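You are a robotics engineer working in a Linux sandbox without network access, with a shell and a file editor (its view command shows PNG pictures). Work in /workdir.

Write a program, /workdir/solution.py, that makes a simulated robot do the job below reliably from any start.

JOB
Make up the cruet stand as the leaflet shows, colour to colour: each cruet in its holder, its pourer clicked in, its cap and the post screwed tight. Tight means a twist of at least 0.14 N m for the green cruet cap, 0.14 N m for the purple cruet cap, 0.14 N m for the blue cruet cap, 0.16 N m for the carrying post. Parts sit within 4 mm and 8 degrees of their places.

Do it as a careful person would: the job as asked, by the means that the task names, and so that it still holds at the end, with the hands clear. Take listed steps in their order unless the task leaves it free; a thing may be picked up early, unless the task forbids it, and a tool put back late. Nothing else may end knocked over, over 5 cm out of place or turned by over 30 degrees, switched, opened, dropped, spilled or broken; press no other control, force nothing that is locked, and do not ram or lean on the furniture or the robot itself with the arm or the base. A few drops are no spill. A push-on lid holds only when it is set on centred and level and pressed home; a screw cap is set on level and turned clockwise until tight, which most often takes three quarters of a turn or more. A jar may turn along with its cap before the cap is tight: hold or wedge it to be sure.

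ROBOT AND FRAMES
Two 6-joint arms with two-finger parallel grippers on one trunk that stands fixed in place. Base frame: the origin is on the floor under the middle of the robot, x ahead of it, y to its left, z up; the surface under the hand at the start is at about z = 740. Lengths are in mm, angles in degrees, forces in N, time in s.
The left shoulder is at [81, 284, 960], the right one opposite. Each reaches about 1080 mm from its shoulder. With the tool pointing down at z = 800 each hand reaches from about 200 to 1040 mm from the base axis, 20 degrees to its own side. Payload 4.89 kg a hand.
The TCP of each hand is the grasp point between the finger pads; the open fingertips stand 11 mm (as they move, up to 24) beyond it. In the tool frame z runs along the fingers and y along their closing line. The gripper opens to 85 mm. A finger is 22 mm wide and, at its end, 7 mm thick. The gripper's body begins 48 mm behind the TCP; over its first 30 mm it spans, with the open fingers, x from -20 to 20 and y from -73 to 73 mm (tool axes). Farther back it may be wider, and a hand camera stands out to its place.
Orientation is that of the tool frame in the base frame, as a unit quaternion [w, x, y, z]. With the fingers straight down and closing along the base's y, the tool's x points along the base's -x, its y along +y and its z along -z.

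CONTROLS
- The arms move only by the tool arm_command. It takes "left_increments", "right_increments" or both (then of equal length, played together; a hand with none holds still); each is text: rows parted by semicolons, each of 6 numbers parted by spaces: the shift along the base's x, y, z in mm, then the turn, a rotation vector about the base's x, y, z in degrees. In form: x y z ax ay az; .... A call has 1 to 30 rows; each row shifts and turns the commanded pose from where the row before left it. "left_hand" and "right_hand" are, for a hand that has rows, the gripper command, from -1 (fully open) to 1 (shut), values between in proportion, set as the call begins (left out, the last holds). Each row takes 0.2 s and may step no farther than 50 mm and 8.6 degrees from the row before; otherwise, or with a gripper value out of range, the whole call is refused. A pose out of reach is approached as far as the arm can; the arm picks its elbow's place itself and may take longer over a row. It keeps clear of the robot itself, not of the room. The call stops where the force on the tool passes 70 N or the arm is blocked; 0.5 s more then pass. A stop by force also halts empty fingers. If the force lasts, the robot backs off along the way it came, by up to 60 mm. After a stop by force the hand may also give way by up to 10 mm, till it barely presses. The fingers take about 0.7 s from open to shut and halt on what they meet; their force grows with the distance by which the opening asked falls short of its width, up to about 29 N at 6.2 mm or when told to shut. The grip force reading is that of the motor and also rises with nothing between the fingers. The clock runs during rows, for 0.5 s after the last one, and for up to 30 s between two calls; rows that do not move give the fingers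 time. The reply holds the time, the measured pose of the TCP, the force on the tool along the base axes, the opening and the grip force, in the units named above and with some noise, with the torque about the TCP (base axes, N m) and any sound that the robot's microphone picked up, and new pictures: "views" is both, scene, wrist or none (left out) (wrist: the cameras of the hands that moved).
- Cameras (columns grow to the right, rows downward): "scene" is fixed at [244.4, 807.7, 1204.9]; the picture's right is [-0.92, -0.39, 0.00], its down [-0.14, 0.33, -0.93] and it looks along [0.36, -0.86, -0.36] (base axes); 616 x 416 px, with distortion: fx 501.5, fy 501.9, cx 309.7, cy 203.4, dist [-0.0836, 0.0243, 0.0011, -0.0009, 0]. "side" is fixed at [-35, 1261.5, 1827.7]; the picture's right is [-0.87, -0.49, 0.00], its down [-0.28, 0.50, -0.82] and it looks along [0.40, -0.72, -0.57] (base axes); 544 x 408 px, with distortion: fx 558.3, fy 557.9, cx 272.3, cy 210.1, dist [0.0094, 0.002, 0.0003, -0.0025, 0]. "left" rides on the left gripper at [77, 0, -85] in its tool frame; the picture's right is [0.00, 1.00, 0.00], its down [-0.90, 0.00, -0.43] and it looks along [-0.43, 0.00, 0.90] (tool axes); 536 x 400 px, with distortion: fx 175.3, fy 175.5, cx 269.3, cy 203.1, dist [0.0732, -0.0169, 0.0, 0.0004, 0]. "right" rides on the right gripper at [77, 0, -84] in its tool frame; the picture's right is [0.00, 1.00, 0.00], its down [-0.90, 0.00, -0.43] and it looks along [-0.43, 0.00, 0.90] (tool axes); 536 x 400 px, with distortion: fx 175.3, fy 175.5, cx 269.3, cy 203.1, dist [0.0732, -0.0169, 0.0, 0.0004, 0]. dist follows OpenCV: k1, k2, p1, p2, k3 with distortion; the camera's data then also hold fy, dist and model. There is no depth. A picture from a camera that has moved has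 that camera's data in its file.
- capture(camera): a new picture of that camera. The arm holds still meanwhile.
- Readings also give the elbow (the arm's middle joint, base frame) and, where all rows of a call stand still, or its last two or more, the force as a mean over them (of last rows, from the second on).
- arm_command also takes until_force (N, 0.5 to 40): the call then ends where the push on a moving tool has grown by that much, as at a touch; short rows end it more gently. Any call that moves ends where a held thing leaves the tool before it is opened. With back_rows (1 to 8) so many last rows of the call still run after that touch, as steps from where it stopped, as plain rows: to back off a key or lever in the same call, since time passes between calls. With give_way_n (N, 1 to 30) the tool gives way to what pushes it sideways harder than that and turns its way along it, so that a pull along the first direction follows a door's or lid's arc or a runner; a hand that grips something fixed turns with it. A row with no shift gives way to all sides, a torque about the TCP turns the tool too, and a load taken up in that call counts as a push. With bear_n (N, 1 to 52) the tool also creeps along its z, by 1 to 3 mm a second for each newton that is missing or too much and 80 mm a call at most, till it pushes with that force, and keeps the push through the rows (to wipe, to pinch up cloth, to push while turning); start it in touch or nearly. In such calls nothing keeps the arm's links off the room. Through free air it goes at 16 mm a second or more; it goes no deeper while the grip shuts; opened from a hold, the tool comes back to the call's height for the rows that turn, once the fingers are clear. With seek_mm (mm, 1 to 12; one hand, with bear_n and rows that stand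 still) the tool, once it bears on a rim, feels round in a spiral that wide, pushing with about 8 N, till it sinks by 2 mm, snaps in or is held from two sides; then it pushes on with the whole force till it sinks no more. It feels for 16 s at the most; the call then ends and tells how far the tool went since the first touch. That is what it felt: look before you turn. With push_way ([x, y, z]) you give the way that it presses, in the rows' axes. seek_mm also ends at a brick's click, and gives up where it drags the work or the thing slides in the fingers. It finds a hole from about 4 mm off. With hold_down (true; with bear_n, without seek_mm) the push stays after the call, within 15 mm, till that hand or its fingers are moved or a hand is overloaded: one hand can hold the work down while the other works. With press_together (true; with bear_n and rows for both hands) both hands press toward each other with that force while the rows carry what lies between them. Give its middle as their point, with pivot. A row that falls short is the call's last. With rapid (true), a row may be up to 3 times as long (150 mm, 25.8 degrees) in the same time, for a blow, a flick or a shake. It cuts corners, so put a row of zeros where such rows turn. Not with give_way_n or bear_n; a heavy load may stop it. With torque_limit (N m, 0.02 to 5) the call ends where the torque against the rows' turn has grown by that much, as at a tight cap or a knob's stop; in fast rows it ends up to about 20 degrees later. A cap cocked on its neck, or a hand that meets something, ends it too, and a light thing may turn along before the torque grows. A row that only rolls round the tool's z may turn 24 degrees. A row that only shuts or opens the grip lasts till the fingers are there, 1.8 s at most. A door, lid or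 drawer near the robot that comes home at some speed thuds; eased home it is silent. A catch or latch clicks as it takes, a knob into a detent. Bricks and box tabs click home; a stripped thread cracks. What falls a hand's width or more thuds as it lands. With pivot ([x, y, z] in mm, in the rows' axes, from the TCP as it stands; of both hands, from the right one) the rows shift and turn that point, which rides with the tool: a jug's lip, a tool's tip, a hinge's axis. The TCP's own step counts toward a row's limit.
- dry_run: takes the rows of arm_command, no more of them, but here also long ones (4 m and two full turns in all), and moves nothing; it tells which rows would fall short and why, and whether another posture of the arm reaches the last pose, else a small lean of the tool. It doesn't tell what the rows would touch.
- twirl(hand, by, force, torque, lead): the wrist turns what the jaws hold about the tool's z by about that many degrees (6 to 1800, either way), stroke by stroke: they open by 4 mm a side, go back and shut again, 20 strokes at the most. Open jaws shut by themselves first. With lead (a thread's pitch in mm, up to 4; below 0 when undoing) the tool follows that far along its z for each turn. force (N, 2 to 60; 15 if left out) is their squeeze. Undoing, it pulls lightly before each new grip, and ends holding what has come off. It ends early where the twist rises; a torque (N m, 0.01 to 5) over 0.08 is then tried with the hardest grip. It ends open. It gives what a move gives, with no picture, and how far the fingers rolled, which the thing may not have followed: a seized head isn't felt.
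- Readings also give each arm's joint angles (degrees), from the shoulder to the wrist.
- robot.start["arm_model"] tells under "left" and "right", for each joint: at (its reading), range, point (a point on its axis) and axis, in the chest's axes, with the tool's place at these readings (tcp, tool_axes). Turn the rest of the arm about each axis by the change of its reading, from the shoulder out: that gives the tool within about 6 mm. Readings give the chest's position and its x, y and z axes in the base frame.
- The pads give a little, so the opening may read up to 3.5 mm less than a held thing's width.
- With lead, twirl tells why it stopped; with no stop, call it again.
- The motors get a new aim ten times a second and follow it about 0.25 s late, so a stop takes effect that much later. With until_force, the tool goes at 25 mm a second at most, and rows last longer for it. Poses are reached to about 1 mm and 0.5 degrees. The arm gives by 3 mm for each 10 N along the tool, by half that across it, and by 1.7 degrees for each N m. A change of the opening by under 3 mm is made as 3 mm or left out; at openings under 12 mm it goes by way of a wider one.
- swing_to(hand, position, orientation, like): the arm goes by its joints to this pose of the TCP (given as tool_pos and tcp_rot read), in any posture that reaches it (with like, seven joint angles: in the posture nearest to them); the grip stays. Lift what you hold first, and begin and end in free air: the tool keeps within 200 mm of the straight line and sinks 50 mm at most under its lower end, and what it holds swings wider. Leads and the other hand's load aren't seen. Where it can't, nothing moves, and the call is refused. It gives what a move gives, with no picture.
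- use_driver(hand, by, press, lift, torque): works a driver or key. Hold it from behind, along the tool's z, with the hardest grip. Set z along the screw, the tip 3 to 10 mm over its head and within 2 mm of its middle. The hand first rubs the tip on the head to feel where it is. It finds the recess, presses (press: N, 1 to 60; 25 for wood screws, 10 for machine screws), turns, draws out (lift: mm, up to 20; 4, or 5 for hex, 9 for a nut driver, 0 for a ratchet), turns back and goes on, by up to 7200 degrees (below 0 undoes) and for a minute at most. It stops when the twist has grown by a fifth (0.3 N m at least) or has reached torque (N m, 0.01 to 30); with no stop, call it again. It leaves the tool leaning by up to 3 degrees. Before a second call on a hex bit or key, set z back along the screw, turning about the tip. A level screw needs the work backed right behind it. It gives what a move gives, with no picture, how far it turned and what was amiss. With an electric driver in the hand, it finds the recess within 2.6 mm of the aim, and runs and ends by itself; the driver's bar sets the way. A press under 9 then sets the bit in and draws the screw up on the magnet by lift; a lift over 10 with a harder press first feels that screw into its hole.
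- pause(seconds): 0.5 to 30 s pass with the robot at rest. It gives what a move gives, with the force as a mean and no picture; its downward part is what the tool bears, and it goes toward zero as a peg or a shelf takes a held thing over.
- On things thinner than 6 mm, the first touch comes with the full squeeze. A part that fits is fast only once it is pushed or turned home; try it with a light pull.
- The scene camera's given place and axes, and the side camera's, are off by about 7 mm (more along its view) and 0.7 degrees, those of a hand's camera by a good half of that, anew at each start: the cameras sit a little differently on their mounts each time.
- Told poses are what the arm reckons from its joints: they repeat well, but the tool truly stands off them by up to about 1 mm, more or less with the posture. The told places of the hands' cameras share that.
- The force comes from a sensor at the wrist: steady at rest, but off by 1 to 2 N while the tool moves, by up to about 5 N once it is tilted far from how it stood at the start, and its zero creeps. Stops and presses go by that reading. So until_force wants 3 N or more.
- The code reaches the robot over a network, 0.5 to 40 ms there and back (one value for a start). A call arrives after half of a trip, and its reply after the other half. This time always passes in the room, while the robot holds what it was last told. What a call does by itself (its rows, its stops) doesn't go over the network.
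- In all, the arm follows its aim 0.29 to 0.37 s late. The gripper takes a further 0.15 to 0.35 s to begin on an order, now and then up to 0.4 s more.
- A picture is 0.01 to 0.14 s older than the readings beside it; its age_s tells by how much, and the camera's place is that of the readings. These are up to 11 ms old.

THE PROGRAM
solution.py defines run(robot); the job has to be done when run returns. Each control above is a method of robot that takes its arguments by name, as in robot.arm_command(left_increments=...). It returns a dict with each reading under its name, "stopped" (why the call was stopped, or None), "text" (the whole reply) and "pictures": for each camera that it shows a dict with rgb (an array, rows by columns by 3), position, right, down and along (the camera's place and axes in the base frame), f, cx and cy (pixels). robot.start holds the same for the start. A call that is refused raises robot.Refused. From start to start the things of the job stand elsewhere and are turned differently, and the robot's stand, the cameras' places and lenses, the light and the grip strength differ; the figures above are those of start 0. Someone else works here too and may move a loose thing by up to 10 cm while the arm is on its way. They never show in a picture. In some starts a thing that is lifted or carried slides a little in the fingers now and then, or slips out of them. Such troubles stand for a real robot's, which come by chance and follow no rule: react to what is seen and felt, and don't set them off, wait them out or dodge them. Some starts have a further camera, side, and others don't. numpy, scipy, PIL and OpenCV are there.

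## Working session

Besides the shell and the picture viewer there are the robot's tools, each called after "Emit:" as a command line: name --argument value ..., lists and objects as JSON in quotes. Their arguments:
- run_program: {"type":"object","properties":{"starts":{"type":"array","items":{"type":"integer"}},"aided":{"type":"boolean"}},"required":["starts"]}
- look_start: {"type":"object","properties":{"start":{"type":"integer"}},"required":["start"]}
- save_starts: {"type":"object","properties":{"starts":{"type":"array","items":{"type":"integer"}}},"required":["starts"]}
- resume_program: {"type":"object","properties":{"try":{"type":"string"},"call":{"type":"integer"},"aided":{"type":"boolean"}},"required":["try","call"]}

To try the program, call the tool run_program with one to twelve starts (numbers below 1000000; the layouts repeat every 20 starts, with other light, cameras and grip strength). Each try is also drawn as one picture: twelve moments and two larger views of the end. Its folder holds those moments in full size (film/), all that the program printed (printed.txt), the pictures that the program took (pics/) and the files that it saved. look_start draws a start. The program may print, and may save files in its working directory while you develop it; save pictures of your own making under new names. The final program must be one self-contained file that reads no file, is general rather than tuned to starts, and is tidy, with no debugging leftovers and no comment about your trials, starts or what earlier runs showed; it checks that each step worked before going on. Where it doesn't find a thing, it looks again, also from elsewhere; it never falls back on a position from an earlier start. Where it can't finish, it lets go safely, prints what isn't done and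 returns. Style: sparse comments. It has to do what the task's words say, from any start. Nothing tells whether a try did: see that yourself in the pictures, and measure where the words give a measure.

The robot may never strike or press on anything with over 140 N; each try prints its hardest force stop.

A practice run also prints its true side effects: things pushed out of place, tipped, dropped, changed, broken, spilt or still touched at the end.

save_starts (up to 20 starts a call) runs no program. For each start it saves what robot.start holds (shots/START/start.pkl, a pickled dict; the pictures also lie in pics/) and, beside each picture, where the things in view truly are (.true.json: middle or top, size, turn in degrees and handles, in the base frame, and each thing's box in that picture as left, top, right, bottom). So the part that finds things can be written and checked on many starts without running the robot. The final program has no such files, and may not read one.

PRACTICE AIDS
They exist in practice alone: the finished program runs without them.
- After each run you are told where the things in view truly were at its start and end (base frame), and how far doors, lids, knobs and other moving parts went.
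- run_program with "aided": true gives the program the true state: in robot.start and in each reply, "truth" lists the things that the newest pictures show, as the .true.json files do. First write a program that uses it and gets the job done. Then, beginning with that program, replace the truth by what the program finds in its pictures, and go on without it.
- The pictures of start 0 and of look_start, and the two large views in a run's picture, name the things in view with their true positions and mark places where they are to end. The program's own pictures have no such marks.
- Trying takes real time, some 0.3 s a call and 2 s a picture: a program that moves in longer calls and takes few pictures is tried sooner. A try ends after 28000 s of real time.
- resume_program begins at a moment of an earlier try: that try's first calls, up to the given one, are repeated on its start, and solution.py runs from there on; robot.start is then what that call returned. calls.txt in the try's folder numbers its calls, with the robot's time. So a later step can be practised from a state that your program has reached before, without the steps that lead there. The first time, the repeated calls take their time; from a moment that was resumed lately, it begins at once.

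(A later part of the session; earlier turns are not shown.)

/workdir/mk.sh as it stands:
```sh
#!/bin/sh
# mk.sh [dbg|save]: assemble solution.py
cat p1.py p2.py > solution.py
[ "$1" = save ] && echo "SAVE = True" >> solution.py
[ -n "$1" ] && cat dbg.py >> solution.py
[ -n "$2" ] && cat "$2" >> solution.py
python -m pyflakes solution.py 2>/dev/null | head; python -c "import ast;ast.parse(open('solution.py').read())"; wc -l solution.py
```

```bash
cd /workdir && sed -n 420,721p p2.py
```

```text
                yaws = bearing(part.rot[:, 0]) + np.arange(0, 360, 90) if shape.period else np.arange(-90, 91, 15)
            return [(part.at(part.grip), yaw, 0, shape.width, -abs(yaw) / 40) for yaw in wrap(yaws) if abs(yaw) < 135]
        grasps, bite = [], min(shape.width / 2 - (7 if slant else 3.5), 10)
        for skew in [180] if slant else range(0, 360, 15 if shape.stubby else 180):
            yaw = wrap(bearing(part.rot[:, 2]) + skew)
            sideways, across, along = attitude(yaw, slant).T
            extent = (part.world(shape.cloud) - waist) @ across if skew % 180 else np.array([-1, 1]) * shape.width / 2
            width = np.ptp(extent)
            pos = waist + (extent.min() + width / 2) * across + (bite - fingertip(width)) * along
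            liking = -abs(yaw) / 60 - 2 * bool(skew % 180) - 3 * bool(skew % 90)
            grasps += [(pos + slide * sideways, yaw, slant, width, liking - abs(slide) / 4)
                       for slide in ([0] if slant else [0, -4, 4, -7, 7]) if abs(yaw) < 135]
        return grasps

    def clearest(self, part, grasps):
        """The grasp, and the spare opening, that leave the closing fingers most room."""
        cloud = self.obstacles(part)
        cloud = cloud[np.linalg.norm(cloud - part.middle, axis=1) < 260]

        def merit(choice):
            (pos, yaw, tilt, width, liking), spare = choice
            boxes = hand_boxes(width + spare)
            boxes[0][[0, 1, 4, 5], 1] *= -1
            room = gap((cloud - pos) @ attitude(yaw, tilt), boxes)
            return 2 * min(room, 4) + min(room, 9) / 3 + liking + spare / 4
        return max(((grasp, spare) for grasp in grasps for spare in (8, 13, 20)), key=merit)

    def take(self, arm, part, shots, grasps):
        (pos, yaw, tilt, width, _), spare = self.clearest(part, grasps)
        along = attitude(yaw, tilt)[:, 2]
        above = pos + along * (part.top + 40 - pos[2]) / along[2]
        self.travel(arm, above, yaw, tilt, width + spare)
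        if not self.stayed(part, [arm.look()], 7):
            raise Trouble(f"the {part.name} is no longer where it was")
        arm.lower(above)
        if arm.feel(pos, 4, 5):
            if length(arm.pos - pos) > 5:
                raise Trouble(f"the fingers met something at the {part.name}")
            arm.shift(arm.pos + 1.5 * UP)
        shot = arm.look()
        if not self.stayed(part, [shot]):
            raise Trouble(f"the {part.name} is no longer where it was")
        self.refine(part, shots + [shot], (1, 1, 1, 0, 0, 0))
        arm.grip(0)
        if not part.shape.width - 3.5 < arm.opening < width + 3.5:
            arm.grip(width + spare)
            raise Trouble(f"the fingers did not close on the {part.name}")
        across = arm.rot[:, 1]
        part.pos = part.pos - across * ((part.middle - arm.pos) @ across)
        arm.hold(part)
        arm.load_rot = attitude(yaw, tilt).T @ part.rot
        arm.load_bias = np.zeros(3)
        arm.load_bias = self.sight_load(arm, arm.look(), (1, 1, 2, 0, 0, 0), (3, 2))[1]

    def sight_load(self, arm, shot, give, reaches):
        """How well the load fits the picture, and its shift in the tool frame and its attitude there."""
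        part, shot = arm.load, copy(shot)
        guess, shot.load = copy(part), []
        guess.pos = part.pos + arm.rot @ arm.load_bias
        quality = fit([guess], [shot], [], give, reaches, axes=arm.rot)
        return quality, (guess.at(part.waist) - part.at(part.waist)) @ arm.rot - arm.load_bias, guess.rot

    def check_load(self, arm, shot):
        """See whether the load has slid or swung in the fingers, and allow for that."""
        part = arm.load
        slide = np.r_[np.abs(arm.rot[2]).round(1) * 5, 0, 0, 0]
        sights = [self.sight_load(arm, shot, give, reaches) for give, reaches in
                  ((slide, (3, 2)), (slide, (8, 5, 3, 2)), ((3, 0, 5, 0, 6, 0), (8, 5, 3, 2)))]
        quality, shift, rot = sights[np.argmax([sight[0] - 0.12 * rank for rank, sight in enumerate(sights)])]
        if quality > 0.4:
            sag = np.minimum(arm.rot @ shift, [np.inf, np.inf, 0])
            part.pos, part.rot = part.at(part.waist) + sag - part.waist * rot[:, 2], rot
            arm.hold(part)

    def setting(self, arm, place, yaws):
        """The hand's pose that stands its load on the place, at the best of the yaws."""
        tilt, cloud = arm.upright_tilt(), self.obstacles()
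        if abs(tilt) > self.MOST_TILT:
            raise Trouble(f"the {arm.load.name} hangs askew")

        def pose(yaw):
            return place - attitude(yaw, tilt) @ arm.load_pos, yaw, tilt

        def merit(yaw):
            hand = np.array(hand_boxes(arm.opening + 14)) @ attitude(yaw, tilt).T + pose(yaw)[0]
            return min(gap(cloud, hand), 12) - abs(yaw) / 30 - abs(yaw - arm.yaw) / 60
        return pose(max((yaw for yaw in yaws if abs(yaw) <= 135), key=merit))

    def free_spot(self, arm, *but):
        """A place on the table before the stand with room for a leaning hand on either side."""
        cloud = self.obstacles(*but)
        wish = np.array([max(self.stand.pos[0] - 210, 410), -150 * arm.inward, self.stand.pos[2]])
        spots = [wish + [x, y, 0] for x in (0, -30, -60, 30) for y in (0, 40, -40, 90, 140) if wish[0] + x > 395]
        room = block((-45, 45), (-130, 130), (-5, 200))
        return max(spots, key=lambda spot: min(gap(cloud, room + spot), 25) - length(spot - wish) / 10)

    def put_aside(self, arm, swivel=0, swing=0):
        """Turn and lean the hand by these angles, lower its load onto a free spot, let go and draw back."""
        part, yaw, tilt = arm.load, arm.yaw + swivel, arm.tilt + swing
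        points = (part.shape.cloud @ arm.load_rot.T + arm.load_pos) @ attitude(yaw, tilt).T
        waist = attitude(yaw, tilt) @ (arm.load_pos + arm.load_rot[:, 2] * part.waist)
        pos = self.free_spot(arm) - [*waist[:2], points[:, 2].min()]
        self.travel(arm, pos, yaw, tilt)
        if not arm.feel(pos + 8 * UP, 6, 10) and not arm.feel(pos - 30 * UP, 3, 2):
            raise Trouble(f"the {part.name} met no table")
        arm.grip(arm.opening + 16)
        part.pos = part.pos + (TABLE - part.bottom) * UP
        arm.shift(arm.pos - 45 * arm.rot[:, 2], 12)

    def stand_up(self, arm, part, shots):
        """One step toward standing a fallen part up: lay it out on a free spot, or from there swing it upward."""
        heading = -90 * arm.inward
        if part.lean > 160:
            part.pos, part.rot = part.middle + part.shape.height / 2 * UP, turn(heading) @ spin([0, 179, 0])
        askew = wrap(heading - bearing(part.rot[:, 2]))
        if abs(askew) > 30 or length((part.at(part.waist) - self.free_spot(arm, part))[:2]) > 45:
            grasps = [(*grasp, liking - 6 * (abs(wrap(grasp[1] + askew)) > 135)) for *grasp, liking in self.grasps(part)]
            self.take(arm, part, shots, grasps)
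            self.put_aside(arm, np.clip(wrap(arm.yaw + askew), -135, 135) - arm.yaw)
        else:
            self.take(arm, part, shots, self.grasps(part, 40))
            arm.shift(arm.aim + (part.waist + 25) * UP, 15)
            self.check_load(arm, arm.look())
            self.put_aside(arm, -heading - arm.yaw, max(arm.upright_tilt(), -self.MOST_TILT) - arm.tilt)

    def free_hands(self):
        """Draw back from whatever the hands were at, and put down what they hold."""
        for arm in self.arms:
            for _ in range(3):
                try:
                    if arm.pos[2] < TABLE + 240:
                        arm.follow([(arm.aim - 25 * arm.rot[:, 2] + 5 * UP, arm.yaw, arm.tilt)], 8)
                    if arm.load:
                        self.put_aside(arm)
                    break
                except Trouble as trouble:
                    report(trouble)
            else:
                raise Trouble(f"the {arm.side} hand could not be freed")

    # ------------------------------------------------------------ fitting

    def aim(self, arm, part):
        """Bring the part over its seat, measure both, and return the hand's pose with the part resting on it."""
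        def target():
            holder = bearing(part.base.rot[:, 0]) + part.yaw
            yaws = wrap(holder + np.arange(0, 360, 90)) if part.shape.period else [arm.yaw, *range(-90, 91, 30)]
            return self.setting(arm, part.place + part.proud * UP, yaws)

        for attempt in range(4):
            if attempt > 1 or self.stand_seen_by is not arm:
                self.measure_stand(arm)
            pos, yaw, tilt = target()
            self.travel(arm, pos, yaw, tilt)
            shot = arm.look()
            self.check_load(arm, shot)
            better = target()
            if not self.stayed(self.stand, [shot], 3):
                self.stand_seen_by = None
            elif length(better[0] - pos) < 6 and np.hypot(better[1] - yaw, better[2] - tilt) < 4:
                return better
        raise Trouble(f"the {part.name} could not be brought over its seat")

    def insert(self, arm, part):
        """Lower the part into its seat; if it lands on the rim, feel round for the way in."""
        for radius, count in ((0, 1), (2.2, 6), (4.4, 8)):
            pos, yaw, tilt = self.aim(arm, part)
            for angle in np.linspace(0, 360, count, endpoint=False):
                goal = pos + turn(angle) @ [radius, 0, 0]
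                arm.move([(np.r_[goal[:2], arm.aim[2]], yaw, tilt)], 5)
                drift = (arm.pos - arm.aim) * [1, 1, 0]
                if not arm.feel(goal - drift - 16 * UP, 11):
                    raise Trouble(f"the {part.name} met no seat")
                if arm.pos[2] - goal[2] < part.depth / 2:
                    return
                arm.shift(arm.pos + 8 * UP, 8)
        raise Trouble(f"the {part.name} does not go in")

    def click(self, arm, part):
        """Press a pourer home, with the fingers shut on its spout and their tips on its collar."""
        collar = np.r_[part.pos[:2], part.place[2] + part.proud + 17.5 + fingertip(14)]
        if arm.load:
            arm.grip(40)
        self.travel(arm, collar, arm.yaw, 0, 14)
        unloaded = arm.force[2]
        if not arm.feel(collar - 8 * UP, 4) or abs(arm.pos[2] - collar[2]) > 5:
            raise Trouble(f"the {part.name} is not in the neck")
        touch, part.fast = arm.pos, True
        arm.grip(0)
        for _ in range(15):
            clicked = "snap" in arm.sounds or arm.force[2] - unloaded > 50
            if clicked or not arm.follow([(arm.aim - 3 * UP, arm.yaw, 0)]):
                break
        arm.follow([(touch, arm.yaw, 0)], 10)
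        arm.grip(30)
        if not clicked:
            raise Trouble(f"the {part.name} did not click")

    def screw(self, arm, part):
        """Turn a cap or the post down until it is tight, then measure its twist."""
        home, free = part.place + (part.grip + part.proud) * UP, part.shape.width + 16
        if not arm.load:
            self.travel(arm, part.at(part.grip), opening=free)
            arm.lower(part.at(part.grip))
        elif abs(arm.tilt) > 2 or length(arm.pos - home) > 3:
            arm.grip(free)
            arm.move([(home, arm.yaw, 0)], 8)
        arm.load, part.fast, thread = None, True, 360 * part.proud / part.pitch
        for _ in range(int(thread / 360) + 4):
            rolled, stiff = arm.twirl(by=360, force=15, torque=self.TORQUE, lead=part.pitch)
            part.turned += rolled
            if stiff and part.turned < thread / 3:
                arm.twirl(by=-part.turned - 180, force=30, lead=-part.pitch)
                arm.grip(free)
                part.turned = 0
                raise Trouble(f"the {part.name} jammed on its thread")
            if stiff and self.twist(arm, free) > self.TORQUE - 0.03:
                return
        part.fast = stiff
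        raise Trouble(f"the {part.name} did not come tight")

    def twist(self, arm, opening):
        """The twist, in N m, that the thing between the fingers stands."""
        arm.grip(0)
        arm.wait()
        rest, twist = arm.moment[2], 0
        for _ in range(30):
            arm.follow([(arm.aim, arm.yaw - 0.5, 0)])
            twist = arm.moment[2] - rest
            if twist > self.TORQUE - 0.03:
                break
        arm.grip(opening)
        return twist

    def confirm(self, arm, part):
        """See that the part sits on its seat."""
        part.pos, part.rot = part.place, part.base.rot @ turn(part.yaw)
        shots = self.peer(arm, part)
        seen = self.refine(part, shots, (2, 2, 3, 0, 0, 3 * bool(part.shape.period)))
        if not seen or length(part.pos - part.place) > 4:
            self.measure_stand(arm)
            raise Trouble(f"the {part.name} is not seen on its seat")
        part.pos[2] = part.place[2]

    def advance(self, part):
        """Take the next step with a part; True once it is mounted."""
        arm, shots = self.locate(part)
        if part.lean > 45:
            self.stand_up(arm, part, shots)
            return False
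        arm.sounds = ""
        if not part.seated:
            self.take(arm, part, shots, self.grasps(part))
            part.fast, part.turned = False, 0
            self.insert(arm, part)
        if part.pitch:
            self.screw(arm, part)
        elif part.proud:
            self.click(arm, part)
        elif arm.load:
            arm.grip(part.shape.width + 15)
        self.confirm(arm, part)
        return True

    def mount(self, part):
        for _ in range(12):
            try:
                if self.advance(part):
                    self.mounted.append(part)
                    return
            except Trouble as trouble:
                report(trouble)
                self.free_hands()

    def assemble(self):
        self.calibrate()
        for cruet in sorted(self.cruets, key=lambda part: self.arms[0].ceiling(part.place, attitude(0))):
            self.mount(cruet)
        for part in [*sorted(self.pourers, key=lambda part: part.lean), *self.caps, self.post]:
            if part.base in (self.stand, *self.mounted):
                self.mount(part)


def report(trouble):
    print(f"Trouble: {trouble}.")


def run(robot):
    job = Job(robot)
    try:
        job.assemble()
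    except (Trouble, robot.Refused) as trouble:
        print(f"Giving up: {trouble}")
    for arm in job.arms:
        try:
            if arm.load:
                job.put_aside(arm)
            job.park(arm)
        except (Trouble, robot.Refused) as trouble:
            print(trouble)
    missing = [part.name for part in job.parts if part not in job.mounted]
    print("Not done: " + ", ".join(missing) if missing else "The cruet stand is made up.")
```

```bash
cd /workdir && cat dbg.py inj.py; ls runs; cat t28.py; cat off2.py
```

```text
# ======== development hooks
import pickle as _pk, time as _tm, traceback as _tb, os as _os
np.set_printoptions(precision=1, suppress=True, linewidth=200)
_T = {}; _N = [0]; _S = dict(t=0, job=None, save=SAVE if 'SAVE' in globals() else False)
_NAMES = {'blue cruet': 'vinegar cruet', 'green cruet': 'light soy cruet', 'purple cruet': 'dark soy cruet', 'stand': 'cruet stand', 'post': 'carrying post'}
def _tn(n): return _NAMES.get(n, n.replace(' cap', ' cruet cap'))
_LOG = open('log.txt', 'w'); _CALLS = open('calls.pkl', 'wb')
def _p(*a):
    print('%6.1f' % _S['t'], *a, file=_LOG, flush=True)
def _err(t):
    r = _T.get(_tn(t.name))
    if r is None or t.pos is None: return '?'
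    return '%s tilt %d/%d' % (t.middle - r['centre'], t.lean, r['tilt'])
class _Rob:
    def __init__(s, r): s._r = r; s.start = r.start; s.Refused = r.Refused; s.n = 0
    def __getattr__(s, k):
        f = getattr(s._r, k)
        def g(**a):
            rep = f(**a); s.n += 1; _S['t'] = rep.get('time_s', _S['t']); _S['n'] = s.n
            for t in rep.get('truth') or []:
                o = _T.get(t['name']); held = [_tn(x.load.name) for x in _S['job'].arms if x.load]
                if o and t['name'] not in held and (length(np.subtract(o['centre'], t['centre'])) > 4 or abs(o['tilt'] - t['tilt']) > 3): _p('   TRUTH', t['name'], o['centre'], '->', t['centre'], t['tilt'])
                _T[t['name']] = t
            for l in rep['text'].splitlines():
                if l.startswith('heard'): _p('   ', l)
            if rep.get('stopped') and 'as much as was asked' not in rep['stopped']: _p('    stopped:', rep['stopped'][:150])
            if k != 'capture': _pk.dump((s.n, k, a, {x: y for x, y in rep.items() if x not in ('pictures', 'truth', 'text')}, {x.side: (x.aim, x.yaw, x.tilt) for x in _S['job'].arms}), _CALLS); _CALLS.flush()
            if k == 'capture': _S['pic'] = dict(rep['pictures'][a['camera']], truth=rep.get('truth'))
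            return rep
        return g
def _wrap(cls, name, after=None, before=None):
    f = getattr(cls, name)
    def g(self, *a, **k):
        if before: before(self, *a, **k)
        r = f(self, *a, **k)
        if after: after(r, self, *a, **k)
        return r
    setattr(cls, name, g)
def _look(shot, arm):
    _N[0] += 1; shot.n = _N[0]
    if _S['save']:
        d = _S['pic']; d['hand'] = (arm.pos, arm.rot, float(arm.opening)); d['cam'] = (arm.camera.white, arm.camera.error); d['side'] = arm.side
        d['world'] = {t.name: (t.pos, t.rot) for t in [_S['job'].stand, *_S['job'].parts, *_S['job'].trays]}; d['load'] = arm.load and arm.load.name
        d['rgb'] = cv2.imencode('.png', d['rgb'])[1]; _pk.dump(d, open('s%03d.pkl' % _N[0], 'wb'))
_wrap(Arm, 'look', _look)
_fit0, _search0 = fit, search
def fit(things, shots, others, give, *a, **k):
    m0, r0 = things[0].middle, things[0].rot; q = _fit0(things, shots, others, give, *a, **k)
    if not _S.get('in'):
        ax = k.get('axes', np.eye(3))
        _p('      fit%s' % ('-held' if 'axes' in k else ''), things[0].name, [s.n for s in shots], 'q %.2f' % q, 'moved', (things[0].middle - m0) @ ax, 'rot', Rotation.from_matrix(things[0].rot @ r0.T).as_rotvec(degrees=True) @ ax, 'err', _err(things[0]))
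    return q
def search(thing, template, others, close=False):
    _S['in'] = 1; t0 = _tm.process_time(); r = _search0(thing, template, others, close); _S['in'] = 0
    _p('    search', thing.name, [s.n for s in template.shots], 'q %.2f' % r[0], 'err', _err(r[1]), 'cpu %.1f' % (_tm.process_time() - t0))
    return r
_mouth0 = mouth_up
def mouth_up(cap, shots):
    r = _mouth0(cap, shots); _p('    mouth', cap.name, '%.2f' % r); return r
_wrap(Job, 'mount', before=lambda j, p: _p('MOUNT', p.name, 'call', _S.get('n')))
_wrap(Job, 'take', lambda r, j, a, p, *_: _p('  took', p.name, a.side, 'yaw %.0f tilt %.0f w %.1f' % (a.yaw, a.tilt, a.opening), 'load', a.load_pos, 'call', _S['n']))
def report(t): _p('TROUBLE', t, 'call', _S['n']); print(t)
_wrap(Job, 'twist', lambda r, j, a, p: _p('  twist %.2f' % r, a.pos))
_wrap(Job, 'aim', lambda r, j, a, p: _p('  aim', r[0], 'yaw %.0f tilt %.0f' % r[1:], 'load err', _err(p), 'base err', _err(p.base)))
_wrap(Job, 'click', lambda r, j, a, p: _p('  clicked at %.0f N' % _S.pop('fmax', 0)), lambda *a: _S.pop('fmax', 0))
_wrap(Arm, 'feel', lambda r, a, pos, f, *_: (r or f < 8) and _p('  feel', r, 'at', a.pos, 'from goal', a.pos - pos, 'F', a.force))
_wrap(Arm, 'twirl', lambda r, a, **k: _p('  twirl', a.pos, 'yaw %.0f' % a.yaw, r))
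_wrap(Arm, 'read', lambda r, a, rep: _S.update(fmax=max(_S.get('fmax', 0), length(a.force))))
_wrap(Arm, 'follow', lambda r, a, poses, *x, **k: r and length(a.pos - a.aim) > 2.5 and length(a.force) < 6 and _p('    off', a.pos - a.aim, 'at', a.pos))
_wrap(Job, '__init__', lambda r, j, rob: _S.update(job=j))
_run0 = run
def run(robot):
    try: _run0(_Rob(robot))
    finally: _p('END cpu %.0f' % _tm.process_time())

# ======== drop injection
_RNG = [None]; _DROP = {}
_play0 = Arm.play
def _play(self, rows, opening=None, **o):
    n = self.load and self.load.name
    if n in _DROP and not o and opening is None and len(rows) > 2:
        share = _DROP[n]
        lateral = np.abs(np.array(rows)[:, :2]).sum() > 40
        if lateral or share < 0.12:
            del _DROP[n]; k = int(share * len(rows)) if lateral else 0
            _p('DROP', n, 'at row', k, 'of', len(rows))
            part = self.load
            if k > 0: _play0(self, rows[:k])
            rest = list(rows[k:k + 3]); w = float(self.opening); self.load = None
            _play0(self, rest, w + 10); self.accept(); self.load = part
            return _play0(self, [np.zeros(6)], 0)
    return _play0(self, rows, opening, **o)
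Arm.play = _play
def _seed(robot): _RNG[0] = np.random.default_rng(int(abs(sum(robot.start['left_tool_pos']) * 1000 + sum(robot.start['right_tool_pos']) * 10 + robot.start['pictures']['left']['rgb'].astype(int).sum())))
002_start0
003_start0
004_start0
005_start0
006_start0
007_start0
008_start21
008_start22
008_start23
008_start24
008_start25
008_start26
008_start27
008_start28
009_start41
009_start42
009_start43
009_start44
009_start45
009_start46
009_start47
009_start48
009_start49
009_start50
009_start51
009_start52
010_start60
010_start61
011_start63
011_start64
011_start66
011_start69
011_start73
011_start81
012_start100
012_start102
012_start107
012_start108
012_start110
012_start111
012_start112
012_start114
012_start83
012_start84
012_start85
012_start93
013_start107
014_start115
014_start116
014_start117
014_start118
014_start119
014_start121
014_start123
014_start126
014_start127
014_start128
014_start129
014_start130
015_start140
015_start141
015_start142
015_start144
015_start147
015_start149
015_start152
015_start153
015_start156
015_start158
016_start160
016_start161
016_start162
016_start163
016_start164
016_start165
016_start166
016_start167
016_start168
016_start169
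016_start175
016_start182
# offline planning test on saved world states
import pickle,glob,sys,re,time,numpy as np
exec(open('p1.py').read()+open('p2.py').read())
np.set_printoptions(precision=0,suppress=True,linewidth=200)
class R: start=pickle.load(open('shots/164/start.pkl','rb'))
def fake(self,rows,opening=None,**o):
    self.pos,self.rot=self.aim,self.aim_rot
    if opening is not None: self.opening=opening
    self.top=max(self.top,self.pos[2]); self.margin=min(self.margin,self.ceiling(self.pos,self.rot)-self.pos[2])
    if self.load: self.load.pos, self.load.rot = self.pos + self.rot @ self.load_pos, self.rot @ self.load_rot
    return 'until_force' not in o or True
Arm.play=fake
def state(run,n):
    d=pickle.load(open(f'{run}/s{n:03d}.pkl','rb')); j=Job(R); N={t.name:t for t in [j.stand,*j.parts,*j.trays]}
    for k,(p,r) in d['world'].items(): N[k].pos,N[k].rot=p,r
    a=j.arms[d['side']=='right']; a.pos,a.rot,a.opening=d['hand']; a.yaw=wrap(bearing(a.rot[:,1])-90); ahead,_,up=a.rot[:,2]@turn(a.yaw); a.aim,a.aim_rot,a.tilt=a.pos,a.rot,bearing([-up,ahead]); a.top=0; a.margin=999
    return j,a,N,d
if __name__=='__main__':
  seen=set()
  for run in sorted(glob.glob('runs/01[1246]_*'))[::-1]:
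    lay=int(run.split('start')[1])%20
    if lay in seen: continue
    L=open(run+'/log.txt').read(); out='%2d'%lay; ok=False
    for m in re.finditer(r'fit-held (.*?) \[(\d+)\].*\n.*took .* tilt 0 w',L):
        j,a,N,d=state(run,int(m.group(2))); p=N[m.group(1)]
        if p.lean>45: continue
        a.hold(p); t0=time.process_time()
        holder = bearing(p.base.rot[:, 0]) + p.yaw
        yaws = wrap(holder + np.arange(0, 360, 90)) if p.shape.period else [a.yaw, *range(-90, 91, 30)]
        try:
            pos,yaw,tilt=j.setting(a,p.place+p.proud*UP,yaws); j.travel(a,pos,yaw,tilt)
            if a.margin<25 or p.name=='post': out+=' | %s %s top %d margin %d cpu %.1f'%(p.name,a.side[0],a.top,a.margin,time.process_time()-t0)
        except Trouble as t: out+=' | %s FAIL'%p.name
        ok|=p.name=='post'
    if ok: seen.add(lay); print(out,flush=True)
from off import *
from copy import copy
def sshot(run,n):
    d=pickle.load(open(f'runs/{run}/s{n:03d}.pkl','rb')); d['rgb']=cv2.imdecode(d['rgb'],1)
    cam=Camera.__new__(Camera); cam.white,cam.error=d['cam']
    p,R,w=d['hand']; W=world(d)
    s=Shot(d,cam,[b@np.array(R).T+p for b in hand_boxes(w)[:-1]],W[d['load']] if d['load'] else None); s.d=d; s.n=n; s.T={t['name']:t for t in d.get('truth') or []}; return s
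_TH=things()
def world(d):
    W={k:copy(v) for k,v in _TH.items()}
    for k,(p,r) in d['world'].items(): W[k].pos,W[k].rot=p,r
    return W
```

```bash
cd /workdir && ./mk.sh save && df -h . | tail -1 && du -sh runs
```

```text
1313 solution.py
/dev/vda        252G  6.0G   76G   8% /
4.6G	runs
```

Emit:
run_program --starts '[202,204,208,209,210,211,213,214,215,217,218,219]' --aided true

```text
start 202: the program ran to its end; ended at 981 s after 449 calls; force stops 0; side effects: none; picture: runs/018_start202/film.png
truly, at the start (base frame, mm): cruet stand middle [606.0, -52.0, 758.0], turned 84.0 degrees; light soy cruet middle [605.0, 135.0, 800.0], turned -90.0 degrees; dark soy cruet middle [605.0, 235.0, 800.0], turned -90.0 degrees; vinegar cruet middle [705.0, 135.0, 800.0], turned -90.0 degrees; green pourer middle [610.0, -243.0, 758.0], turned 94.0 degrees; green cruet cap middle [709.0, -305.0, 764.0], turned 94.0 degrees; purple pourer middle [615.0, -311.0, 758.0], turned 94.0 degrees; purple cruet cap middle [714.0, -372.0, 764.0], turned 94.0 degrees; blue pourer middle [578.0, -347.0, 755.0], turned -56.0 degrees; blue cruet cap middle [705.0, -237.0, 764.0], turned 94.0 degrees; carrying post middle [710.0, 240.0, 839.0], turned 90.0 degrees; cream tray middle [655.0, 185.0, 752.0], turned -90.0 degrees; orange tray middle [664.0, -307.0, 747.0], turned -86.0 degrees; leaflet middle [899.0, -68.0, 873.0], turned -91.0 degrees
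truly, at the end (base frame, mm): cruet stand middle [606.0, -52.0, 758.0], turned 84.0 degrees; light soy cruet middle [630.0, -105.0, 812.0], turned -69.0 degrees; dark soy cruet middle [641.0, -5.0, 812.0], turned -129.0 degrees; vinegar cruet middle [549.0, -46.0, 812.0], turned -99.0 degrees; green pourer middle [630.0, -105.0, 875.0], turned -159.0 degrees; green cruet cap middle [630.0, -105.0, 874.0], turned 120.0 degrees; purple pourer middle [641.0, -5.0, 875.0], turned 62.0 degrees; purple cruet cap middle [641.0, -5.0, 874.0], turned 92.0 degrees; blue pourer middle [549.0, -46.0, 875.0], turned 119.0 degrees; blue cruet cap middle [549.0, -46.0, 874.0], turned 91.0 degrees; carrying post middle [606.0, -52.0, 851.0], turned 95.0 degrees; orange tray middle [664.0, -307.0, 747.0], turned -86.0 degrees; cream tray middle [655.0, 185.0, 752.0], turned -90.0 degrees
The cruet stand is made up.

start 204: the program ran to its end; ended at 996 s after 460 calls; force stops 0; side effects: none; picture: runs/018_start204/film.png
truly, at the start (base frame, mm): cruet stand middle [783.0, -14.0, 758.0], turned -101.0 degrees; light soy cruet middle [720.0, 186.0, 800.0], turned -91.0 degrees; dark soy cruet middle [723.0, 286.0, 800.0], turned -91.0 degrees; vinegar cruet middle [820.0, 184.0, 800.0], turned -91.0 degrees; green pourer middle [717.0, -189.0, 758.0], turned 88.0 degrees; green cruet cap middle [810.0, -260.0, 764.0], turned 88.0 degrees; purple pourer middle [715.0, -257.0, 758.0], turned 88.0 degrees; purple cruet cap middle [808.0, -328.0, 764.0], turned 88.0 degrees; blue pourer middle [501.0, -296.0, 751.0], turned 158.0 degrees; blue cruet cap middle [812.0, -192.0, 764.0], turned 88.0 degrees; carrying post middle [828.0, 288.0,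 839.0], turned 89.0 degrees; orange tray middle [765.0, -259.0, 747.0], turned -92.0 degrees; cream tray middle [771.0, 235.0, 752.0], turned -91.0 degrees
truly, at the end (base frame, mm): cruet stand middle [784.0, -14.0, 758.0], turned -101.0 degrees; light soy cruet middle [764.0, 41.0, 812.0], turned -73.0 degrees; dark soy cruet middle [746.0, -58.0, 812.0], turned -133.0 degrees; vinegar cruet middle [841.0, -24.0, 812.0], turned -103.0 degrees; green pourer middle [764.0, 41.0, 875.0], turned 92.0 degrees; green cruet cap middle [764.0, 41.0, 874.0], turned 85.0 degrees; purple pourer middle [746.0, -58.0, 875.0], turned 56.0 degrees; purple cruet cap middle [746.0, -58.0, 874.0], turned 85.0 degrees; blue pourer middle [841.0, -24.0, 875.0], turned 117.0 degrees; blue cruet cap middle [841.0, -24.0, 874.0], turned 85.0 degrees; carrying post middle [784.0, -14.0, 851.0], turned 96.0 degrees
The cruet stand is made up.

start 208: the program ran to its end; ended at 1003 s after 443 calls; force stops 0; side effects: none; picture: runs/018_start208/film.png
truly, at the start (base frame, mm): cruet stand middle [741.0, -61.0, 758.0], turned -102.0 degrees; light soy cruet middle [663.0, 148.0, 800.0], turned -95.0 degrees; dark soy cruet middle [671.0, 248.0, 800.0], turned -95.0 degrees; vinegar cruet middle [763.0, 140.0, 800.0], turned -95.0 degrees; green pourer middle [655.0, -247.0, 758.0], turned 90.0 degrees; green cruet cap middle [750.0, -315.0, 764.0], turned 90.0 degrees; purple pourer middle [655.0, -315.0, 758.0], turned 90.0 degrees; purple cruet cap middle [750.0, -383.0, 764.0], turned 90.0 degrees; blue pourer middle [668.0, -447.0, 751.0], turned -23.0 degrees; blue cruet cap middle [750.0, -247.0, 764.0], turned 90.0 degrees; carrying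 post middle [776.0, 245.0, 839.0], turned 85.0 degrees; cream tray middle [717.0, 194.0, 752.0], turned -95.0 degrees; orange tray middle [705.0, -315.0, 747.0], turned -90.0 degrees
truly, at the end (base frame, mm): cruet stand middle [742.0, -62.0, 758.0], turned -102.0 degrees; light soy cruet middle [724.0, -6.0, 812.0], turned -75.0 degrees; dark soy cruet middle [703.0, -105.0, 812.0], turned -135.0 degrees; vinegar cruet middle [798.0, -74.0, 812.0], turned -105.0 degrees; green pourer middle [724.0, -6.0, 875.0], turned 85.0 degrees; green cruet cap middle [724.0, -6.0, 874.0], turned 88.0 degrees; purple pourer middle [703.0, -105.0, 875.0], turned 48.0 degrees; purple cruet cap middle [703.0, -105.0, 874.0], turned 88.0 degrees; blue pourer middle [798.0, -74.0, 875.0], turned -14.0 degrees; blue cruet cap middle [798.0, -74.0, 874.0], turned 87.0 degrees; carrying post middle [742.0, -62.0, 851.0], turned 90.0 degrees; orange tray middle [705.0, -315.0, 747.0], turned -90.0 degrees
The cruet stand is made up.

start 209: the program ran to its end; ended at 939 s after 422 calls; force stops 0; side effects: none; picture: runs/018_start209/film.png
truly, at the start (base frame, mm): cruet stand middle [642.0, -114.0, 758.0], turned -4.0 degrees; light soy cruet middle [672.0, 77.0, 800.0], turned -90.0 degrees; dark soy cruet middle [672.0, 177.0, 800.0], turned -90.0 degrees; vinegar cruet middle [772.0, 77.0, 800.0], turned -90.0 degrees; green pourer middle [655.0, -297.0, 758.0], turned 90.0 degrees; green cruet cap middle [750.0, -365.0, 764.0], turned 90.0 degrees; purple pourer middle [655.0, -365.0, 758.0], turned 90.0 degrees; purple cruet cap middle [750.0, -433.0, 764.0], turned 90.0 degrees; blue pourer middle [620.0, -447.0, 755.0], turned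 126.0 degrees; blue cruet cap middle [750.0, -297.0, 764.0], turned 90.0 degrees; carrying post middle [777.0, 182.0, 839.0], turned 90.0 degrees; orange tray middle [705.0, -365.0, 747.0], turned -90.0 degrees; cream tray middle [722.0, 127.0, 752.0], turned -90.0 degrees
truly, at the end (base frame, mm): cruet stand middle [643.0, -114.0, 758.0], turned -4.0 degrees; light soy cruet middle [590.0, -140.0, 812.0], turned -67.0 degrees; dark soy cruet middle [691.0, -147.0, 812.0], turned -127.0 degrees; vinegar cruet middle [647.0, -57.0, 812.0], turned -97.0 degrees; green pourer middle [590.0, -140.0, 875.0], turned 118.0 degrees; green cruet cap middle [590.0, -140.0, 874.0], turned 118.0 degrees; purple pourer middle [691.0, -147.0, 875.0], turned 57.0 degrees; purple cruet cap middle [691.0, -147.0, 874.0], turned 88.0 degrees; blue pourer middle [647.0, -57.0, 875.0], turned 77.0 degrees; blue cruet cap middle [647.0, -57.0, 874.0], turned 87.0 degrees; carrying post middle [643.0, -114.0, 851.0], turned 95.0 degrees; orange tray middle [705.0, -365.0, 747.0], turned -90.0 degrees
The cruet stand is made up.

start 210: the program ran to its end; ended at 957 s after 438 calls; force stops 0; side effects: none; picture: runs/018_start210/film.png
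truly, at the start (base frame, mm): cruet stand middle [702.0, -57.0, 758.0], turned -98.0 degrees; light soy cruet middle [655.0, 135.0, 800.0], turned -90.0 degrees; dark soy cruet middle [655.0, 235.0, 800.0], turned -90.0 degrees; vinegar cruet middle [755.0, 135.0, 800.0], turned -90.0 degrees; green pourer middle [668.0, -243.0, 758.0], turned 87.0 degrees; green cruet cap middle [759.0, -316.0, 764.0], turned 87.0 degrees; purple pourer middle [664.0, -310.0, 758.0], turned 87.0 degrees; purple cruet cap middle [755.0, -384.0, 764.0], turned 87.0 degrees; blue pourer middle [658.0, -392.0, 755.0], turned -170.0 degrees; blue cruet cap middle [763.0, -248.0, 764.0], turned 87.0 degrees; carrying post middle [760.0, 240.0, 839.0], turned 90.0 degrees; orange tray middle [714.0, -313.0, 747.0], turned -93.0 degrees; cream tray middle [705.0, 185.0, 752.0], turned -90.0 degrees; leaflet middle [953.0, -177.0, 873.0], turned -91.0 degrees
truly, at the end (base frame, mm): cruet stand middle [702.0, -57.0, 758.0], turned -98.0 degrees; light soy cruet middle [681.0, -3.0, 812.0], turned -71.0 degrees; dark soy cruet middle [666.0, -103.0, 812.0], turned -131.0 degrees; vinegar cruet middle [760.0, -65.0, 812.0], turned -101.0 degrees; green pourer middle [681.0, -3.0, 875.0], turned 113.0 degrees; green cruet cap middle [681.0, -3.0, 874.0], turned 54.0 degrees; purple pourer middle [666.0, -103.0, 875.0], turned 59.0 degrees; purple cruet cap middle [666.0, -103.0, 874.0], turned 84.0 degrees; blue pourer middle [760.0, -65.0, 875.0], turned 160.0 degrees; blue cruet cap middle [760.0, -65.0, 874.0], turned 84.0 degrees; carrying post middle [702.0, -57.0, 851.0], turned 106.0 degrees; orange tray middle [714.0, -313.0, 747.0], turned -93.0 degrees
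The cruet stand is made up.

start 211: the program ran to its end; ended at 932 s after 419 calls; force stops 0; side effects: none; picture: runs/018_start211/film.png
truly, at the start (base frame, mm): cruet stand middle [679.0, -80.0, 758.0], turned -88.0 degrees; light soy cruet middle [614.0, 135.0, 800.0], turned -91.0 degrees; dark soy cruet middle [615.0, 235.0, 800.0], turned -91.0 degrees; vinegar cruet middle [714.0, 134.0, 800.0], turned -91.0 degrees; green pourer middle [605.0, -247.0, 758.0], turned 90.0 degrees; green cruet cap middle [700.0, -315.0, 764.0], turned 90.0 degrees; purple pourer middle [605.0, -315.0, 758.0], turned 90.0 degrees; purple cruet cap middle [700.0, -383.0, 764.0], turned 90.0 degrees; blue pourer middle [500.0, -362.0, 751.0], turned -47.0 degrees; blue cruet cap middle [700.0, -247.0, 764.0], turned 90.0 degrees; carrying post middle [720.0, 239.0, 839.0], turned 89.0 degrees; orange tray middle [655.0, -315.0, 747.0], turned -90.0 degrees; cream tray middle [664.0, 185.0, 752.0], turned -91.0 degrees
truly, at the end (base frame, mm): cruet stand middle [679.0, -79.0, 758.0], turned -88.0 degrees; light soy cruet middle [648.0, -30.0, 812.0], turned -60.0 degrees; dark soy cruet middle [652.0, -131.0, 812.0], turned -120.0 degrees; vinegar cruet middle [737.0, -77.0, 812.0], turned -90.0 degrees; green pourer middle [648.0, -30.0, 875.0], turned 115.0 degrees; green cruet cap middle [648.0, -30.0, 874.0], turned 118.0 degrees; purple pourer middle [652.0, -131.0, 875.0], turned 53.0 degrees; purple cruet cap middle [652.0, -131.0, 874.0], turned 87.0 degrees; blue cruet cap middle [737.0, -77.0, 874.0], turned 87.0 degrees; carrying post middle [679.0, -79.0, 851.0], turned 90.0 degrees; orange tray middle [655.0, -315.0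, 747.0], turned -90.0 degrees; cream tray middle [664.0, 185.0, 752.0], turned -91.0 degrees
The cruet stand is made up.

start 213: the program ran to its end; ended at 1000 s after 435 calls; force stops 0; side effects: none; picture: runs/018_start213/film.png
truly, at the start (base frame, mm): cruet stand middle [741.0, -54.0, 758.0], turned -88.0 degrees; light soy cruet middle [711.0, 146.0, 800.0], turned -97.0 degrees; dark soy cruet middle [723.0, 245.0, 800.0], turned -97.0 degrees; vinegar cruet middle [810.0, 134.0, 800.0], turned -97.0 degrees; green pourer middle [705.0, -247.0, 758.0], turned 90.0 degrees; green cruet cap middle [800.0, -315.0, 764.0], turned 90.0 degrees; purple pourer middle [705.0, -315.0, 758.0], turned 90.0 degrees; purple cruet cap middle [800.0, -383.0, 764.0], turned 90.0 degrees; blue pourer middle [627.0, -320.0, 751.0], turned 155.0 degrees; blue cruet cap middle [800.0, -247.0, 764.0], turned 90.0 degrees; carrying post middle [828.0, 238.0, 839.0], turned 83.0 degrees; cream tray middle [767.0, 190.0, 752.0], turned -97.0 degrees; orange tray middle [755.0, -315.0, 747.0], turned -90.0 degrees
truly, at the end (base frame, mm): cruet stand middle [741.0, -54.0, 758.0], turned -88.0 degrees; light soy cruet middle [710.0, -5.0, 812.0], turned -61.0 degrees; dark soy cruet middle [713.0, -105.0, 812.0], turned -121.0 degrees; vinegar cruet middle [799.0, -52.0, 812.0], turned -91.0 degrees; green pourer middle [710.0, -5.0, 875.0], turned 116.0 degrees; green cruet cap middle [710.0, -5.0, 874.0], turned 117.0 degrees; purple pourer middle [713.0, -105.0, 875.0], turned 58.0 degrees; purple cruet cap middle [713.0, -105.0, 874.0], turned 88.0 degrees; blue pourer middle [799.0, -52.0, 875.0], turned 26.0 degrees; blue cruet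 cap middle [799.0, -52.0, 874.0], turned 87.0 degrees; carrying post middle [741.0, -54.0, 851.0], turned 88.0 degrees
The cruet stand is made up.

start 214: the program ran to its end; ended at 995 s after 440 calls; force stops 0; side effects: none; picture: runs/018_start214/film.png
truly, at the start (base frame, mm): cruet stand middle [705.0, 36.0, 758.0], turned 11.0 degrees; light soy cruet middle [707.0, 233.0, 800.0], turned -91.0 degrees; dark soy cruet middle [710.0, 333.0, 800.0], turned -91.0 degrees; vinegar cruet middle [807.0, 231.0, 800.0], turned -91.0 degrees; green pourer middle [705.0, -147.0, 758.0], turned 90.0 degrees; green cruet cap middle [800.0, -215.0, 764.0], turned 90.0 degrees; purple pourer middle [705.0, -215.0, 758.0], turned 90.0 degrees; purple cruet cap middle [800.0, -283.0, 764.0], turned 90.0 degrees; blue pourer middle [604.0, -263.0, 751.0], turned 36.0 degrees; blue cruet cap middle [800.0, -147.0, 764.0], turned 90.0 degrees; carrying post middle [815.0, 336.0, 839.0], turned 89.0 degrees; orange tray middle [755.0, -215.0, 747.0], turned -90.0 degrees
truly, at the end (base frame, mm): cruet stand middle [705.0, 37.0, 758.0], turned 10.0 degrees; light soy cruet middle [661.0, 0.0, 812.0], turned -52.0 degrees; dark soy cruet middle [760.0, 18.0, 812.0], turned -112.0 degrees; vinegar cruet middle [694.0, 94.0, 812.0], turned -82.0 degrees; green pourer middle [661.0, 0.0, 875.0], turned 117.0 degrees; green cruet cap middle [661.0, 0.0, 874.0], turned 117.0 degrees; purple pourer middle [760.0, 18.0, 875.0], turned 91.0 degrees; purple cruet cap middle [760.0, 18.0, 874.0], turned 87.0 degrees; blue pourer middle [694.0, 94.0, 875.0], turned 78.0 degrees; blue cruet cap middle [694.0, 94.0, 874.0], turned 87.0 degrees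; carrying post middle [705.0, 37.0, 851.0], turned 98.0 degrees
the blue pourer is no longer where it was
The cruet stand is made up.

start 215: the program ran to its end; ended at 968 s after 416 calls; force stops 0; side effects: none; picture: runs/018_start215/film.png
truly, at the start (base frame, mm): cruet stand middle [581.0, 2.0, 758.0], turned -90.0 degrees; light soy cruet middle [565.0, 201.0, 800.0], turned -92.0 degrees; dark soy cruet middle [569.0, 301.0, 800.0], turned -92.0 degrees; vinegar cruet middle [665.0, 197.0, 800.0], turned -92.0 degrees; green pourer middle [566.0, -193.0, 758.0], turned 82.0 degrees; green cruet cap middle [651.0, -274.0, 764.0], turned 82.0 degrees; purple pourer middle [556.0, -261.0, 758.0], turned 82.0 degrees; purple cruet cap middle [641.0, -341.0, 764.0], turned 82.0 degrees; blue pourer middle [527.0, -316.0, 755.0], turned 55.0 degrees; blue cruet cap middle [660.0, -206.0, 764.0], turned 82.0 degrees; carrying post middle [674.0, 302.0, 839.0], turned 88.0 degrees; cream tray middle [617.0, 249.0, 752.0], turned -92.0 degrees; orange tray middle [606.0, -268.0, 747.0], turned -98.0 degrees; leaflet middle [845.0, 32.0, 873.0], turned -90.0 degrees
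truly, at the end (base frame, mm): cruet stand middle [581.0, 3.0, 758.0], turned -90.0 degrees; light soy cruet middle [553.0, 53.0, 812.0], turned -63.0 degrees; dark soy cruet middle [552.0, -47.0, 812.0], turned -123.0 degrees; vinegar cruet middle [639.0, 2.0, 812.0], turned -93.0 degrees; green pourer middle [553.0, 53.0, 875.0], turned 64.0 degrees; green cruet cap middle [553.0, 53.0, 874.0], turned 77.0 degrees; purple pourer middle [552.0, -47.0, 875.0], turned 49.0 degrees; purple cruet cap middle [552.0, -47.0, 874.0], turned 79.0 degrees; blue pourer middle [639.0, 2.0, 875.0], turned 76.0 degrees; blue cruet cap middle [639.0, 2.0, 874.0], turned 78.0 degrees; carrying post middle [581.0, 3.0, 851.0], turned 93.0 degrees; orange tray middle [606.0, -268.0, 747.0], turned -98.0 degrees; cream tray middle [617.0, 249.0, 752.0], turned -92.0 degrees
The cruet stand is made up.

start 217: the program ran to its end; ended at 971 s after 420 calls; force stops 0; side effects: none; picture: runs/018_start217/film.png
truly, at the start (base frame, mm): cruet stand middle [676.0, 26.0, 758.0], turned -88.0 degrees; light soy cruet middle [607.0, 241.0, 800.0], turned -86.0 degrees; dark soy cruet middle [601.0, 341.0, 800.0], turned -86.0 degrees; vinegar cruet middle [707.0, 248.0, 800.0], turned -86.0 degrees; green pourer middle [602.0, -144.0, 758.0], turned 90.0 degrees; green cruet cap middle [697.0, -212.0, 764.0], turned 90.0 degrees; purple pourer middle [602.0, -212.0, 758.0], turned 90.0 degrees; purple cruet cap middle [697.0, -280.0, 764.0], turned 90.0 degrees; blue pourer middle [619.0, -358.0, 751.0], turned -91.0 degrees; blue cruet cap middle [697.0, -144.0, 764.0], turned 90.0 degrees; carrying post middle [705.0, 353.0, 839.0], turned 94.0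 degrees; cream tray middle [654.0, 295.0, 752.0], turned -86.0 degrees; orange tray middle [652.0, -212.0, 747.0], turned -90.0 degrees
truly, at the end (base frame, mm): cruet stand middle [677.0, 27.0, 758.0], turned -88.0 degrees; light soy cruet middle [646.0, 76.0, 812.0], turned -61.0 degrees; dark soy cruet middle [649.0, -24.0, 812.0], turned -120.0 degrees; vinegar cruet middle [735.0, 28.0, 812.0], turned -91.0 degrees; green pourer middle [646.0, 76.0, 875.0], turned 106.0 degrees; green cruet cap middle [646.0, 76.0, 874.0], turned 117.0 degrees; purple pourer middle [649.0, -24.0, 875.0], turned 58.0 degrees; purple cruet cap middle [649.0, -24.0, 874.0], turned 87.0 degrees; blue pourer middle [735.0, 28.0, 875.0], turned 107.0 degrees; blue cruet cap middle [735.0, 28.0, 874.0], turned 88.0 degrees; carrying post middle [677.0, 27.0, 851.0], turned 106.0 degrees; cream tray middle [654.0, 295.0, 752.0], turned -86.0 degrees; orange tray middle [652.0, -212.0, 747.0], turned -90.0 degrees
The cruet stand is made up.

start 218: the program ran to its end; ended at 945 s after 419 calls; force stops 0; side effects: none; picture: runs/018_start218/film.png
truly, at the start (base frame, mm): cruet stand middle [638.0, 48.0, 758.0], turned -85.0 degrees; light soy cruet middle [557.0, 260.0, 800.0], turned -95.0 degrees; dark soy cruet middle [565.0, 360.0, 800.0], turned -95.0 degrees; vinegar cruet middle [657.0, 252.0, 800.0], turned -95.0 degrees; green pourer middle [554.0, -147.0, 758.0], turned 91.0 degrees; green cruet cap middle [651.0, -213.0, 764.0], turned 91.0 degrees; purple pourer middle [556.0, -215.0, 758.0], turned 91.0 degrees; purple cruet cap middle [652.0, -281.0, 764.0], turned 91.0 degrees; blue pourer middle [456.0, -276.0, 751.0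], turned 169.0 degrees; blue cruet cap middle [649.0, -145.0, 764.0], turned 91.0 degrees; carrying post middle [670.0, 356.0, 839.0], turned 85.0 degrees; orange tray middle [606.0, -214.0, 747.0], turned -89.0 degrees; cream tray middle [611.0, 306.0, 752.0], turned -95.0 degrees
truly, at the end (base frame, mm): cruet stand middle [638.0, 48.0, 758.0], turned -85.0 degrees; light soy cruet middle [605.0, 96.0, 812.0], turned -58.0 degrees; dark soy cruet middle [613.0, -4.0, 812.0], turned -118.0 degrees; vinegar cruet middle [696.0, 53.0, 812.0], turned -88.0 degrees; green pourer middle [605.0, 96.0, 875.0], turned 119.0 degrees; green cruet cap middle [605.0, 96.0, 874.0], turned 88.0 degrees; purple pourer middle [613.0, -4.0, 875.0], turned 57.0 degrees; purple cruet cap middle [613.0, -4.0, 874.0], turned 89.0 degrees; blue pourer middle [696.0, 53.0, 875.0], turned 116.0 degrees; blue cruet cap middle [696.0, 53.0, 874.0], turned 89.0 degrees; carrying post middle [638.0, 48.0, 851.0], turned 86.0 degrees; cream tray middle [611.0, 306.0, 752.0], turned -95.0 degrees; orange tray middle [606.0, -214.0, 747.0], turned -89.0 degrees
The cruet stand is made up.

start 219: the program ran to its end; ended at 987 s after 424 calls; force stops 0; side effects: none; picture: runs/018_start219/film.png
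truly, at the start (base frame, mm): cruet stand middle [632.0, -66.0, 758.0], turned 16.0 degrees; light soy cruet middle [606.0, 164.0, 800.0], turned -100.0 degrees; dark soy cruet middle [623.0, 263.0, 800.0], turned -100.0 degrees; vinegar cruet middle [704.0, 147.0, 800.0], turned -100.0 degrees; green pourer middle [605.0, -247.0, 758.0], turned 90.0 degrees; green cruet cap middle [700.0, -315.0, 764.0], turned 90.0 degrees; purple pourer middle [605.0, -315.0, 758.0], turned 90.0 degrees; purple cruet cap middle [700.0, -383.0, 764.0], turned 90.0 degrees; blue pourer middle [476.0, -363.0, 751.0], turned 95.0 degrees; blue cruet cap middle [700.0, -247.0, 764.0], turned 90.0 degrees; carrying post middle [727.0, 249.0, 839.0], turned 80.0 degrees; orange tray middle [655.0, -315.0, 747.0], turned -90.0 degrees; cream tray middle [664.0, 205.0, 752.0], turned -100.0 degrees
truly, at the end (base frame, mm): cruet stand middle [632.0, -66.0, 758.0], turned 16.0 degrees; light soy cruet middle [591.0, -107.0, 812.0], turned -137.0 degrees; dark soy cruet middle [688.0, -80.0, 812.0], turned -107.0 degrees; vinegar cruet middle [617.0, -10.0, 812.0], turned -77.0 degrees; green pourer middle [591.0, -107.0, 875.0], turned 87.0 degrees; green cruet cap middle [591.0, -107.0, 874.0], turned 87.0 degrees; purple pourer middle [688.0, -80.0, 875.0], turned 87.0 degrees; purple cruet cap middle [688.0, -80.0, 874.0], turned 88.0 degrees; blue pourer middle [617.0, -10.0, 875.0], turned 72.0 degrees; blue cruet cap middle [617.0, -10.0, 874.0], turned 87.0 degrees; carrying post middle [632.0, -66.0, 851.0], turned 85.0 degrees; orange tray middle [655.0, -315.0, 747.0], turned -90.0 degrees; cream tray middle [664.0, 205.0, 752.0], turned -100.0 degrees
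The cruet stand is made up.
```

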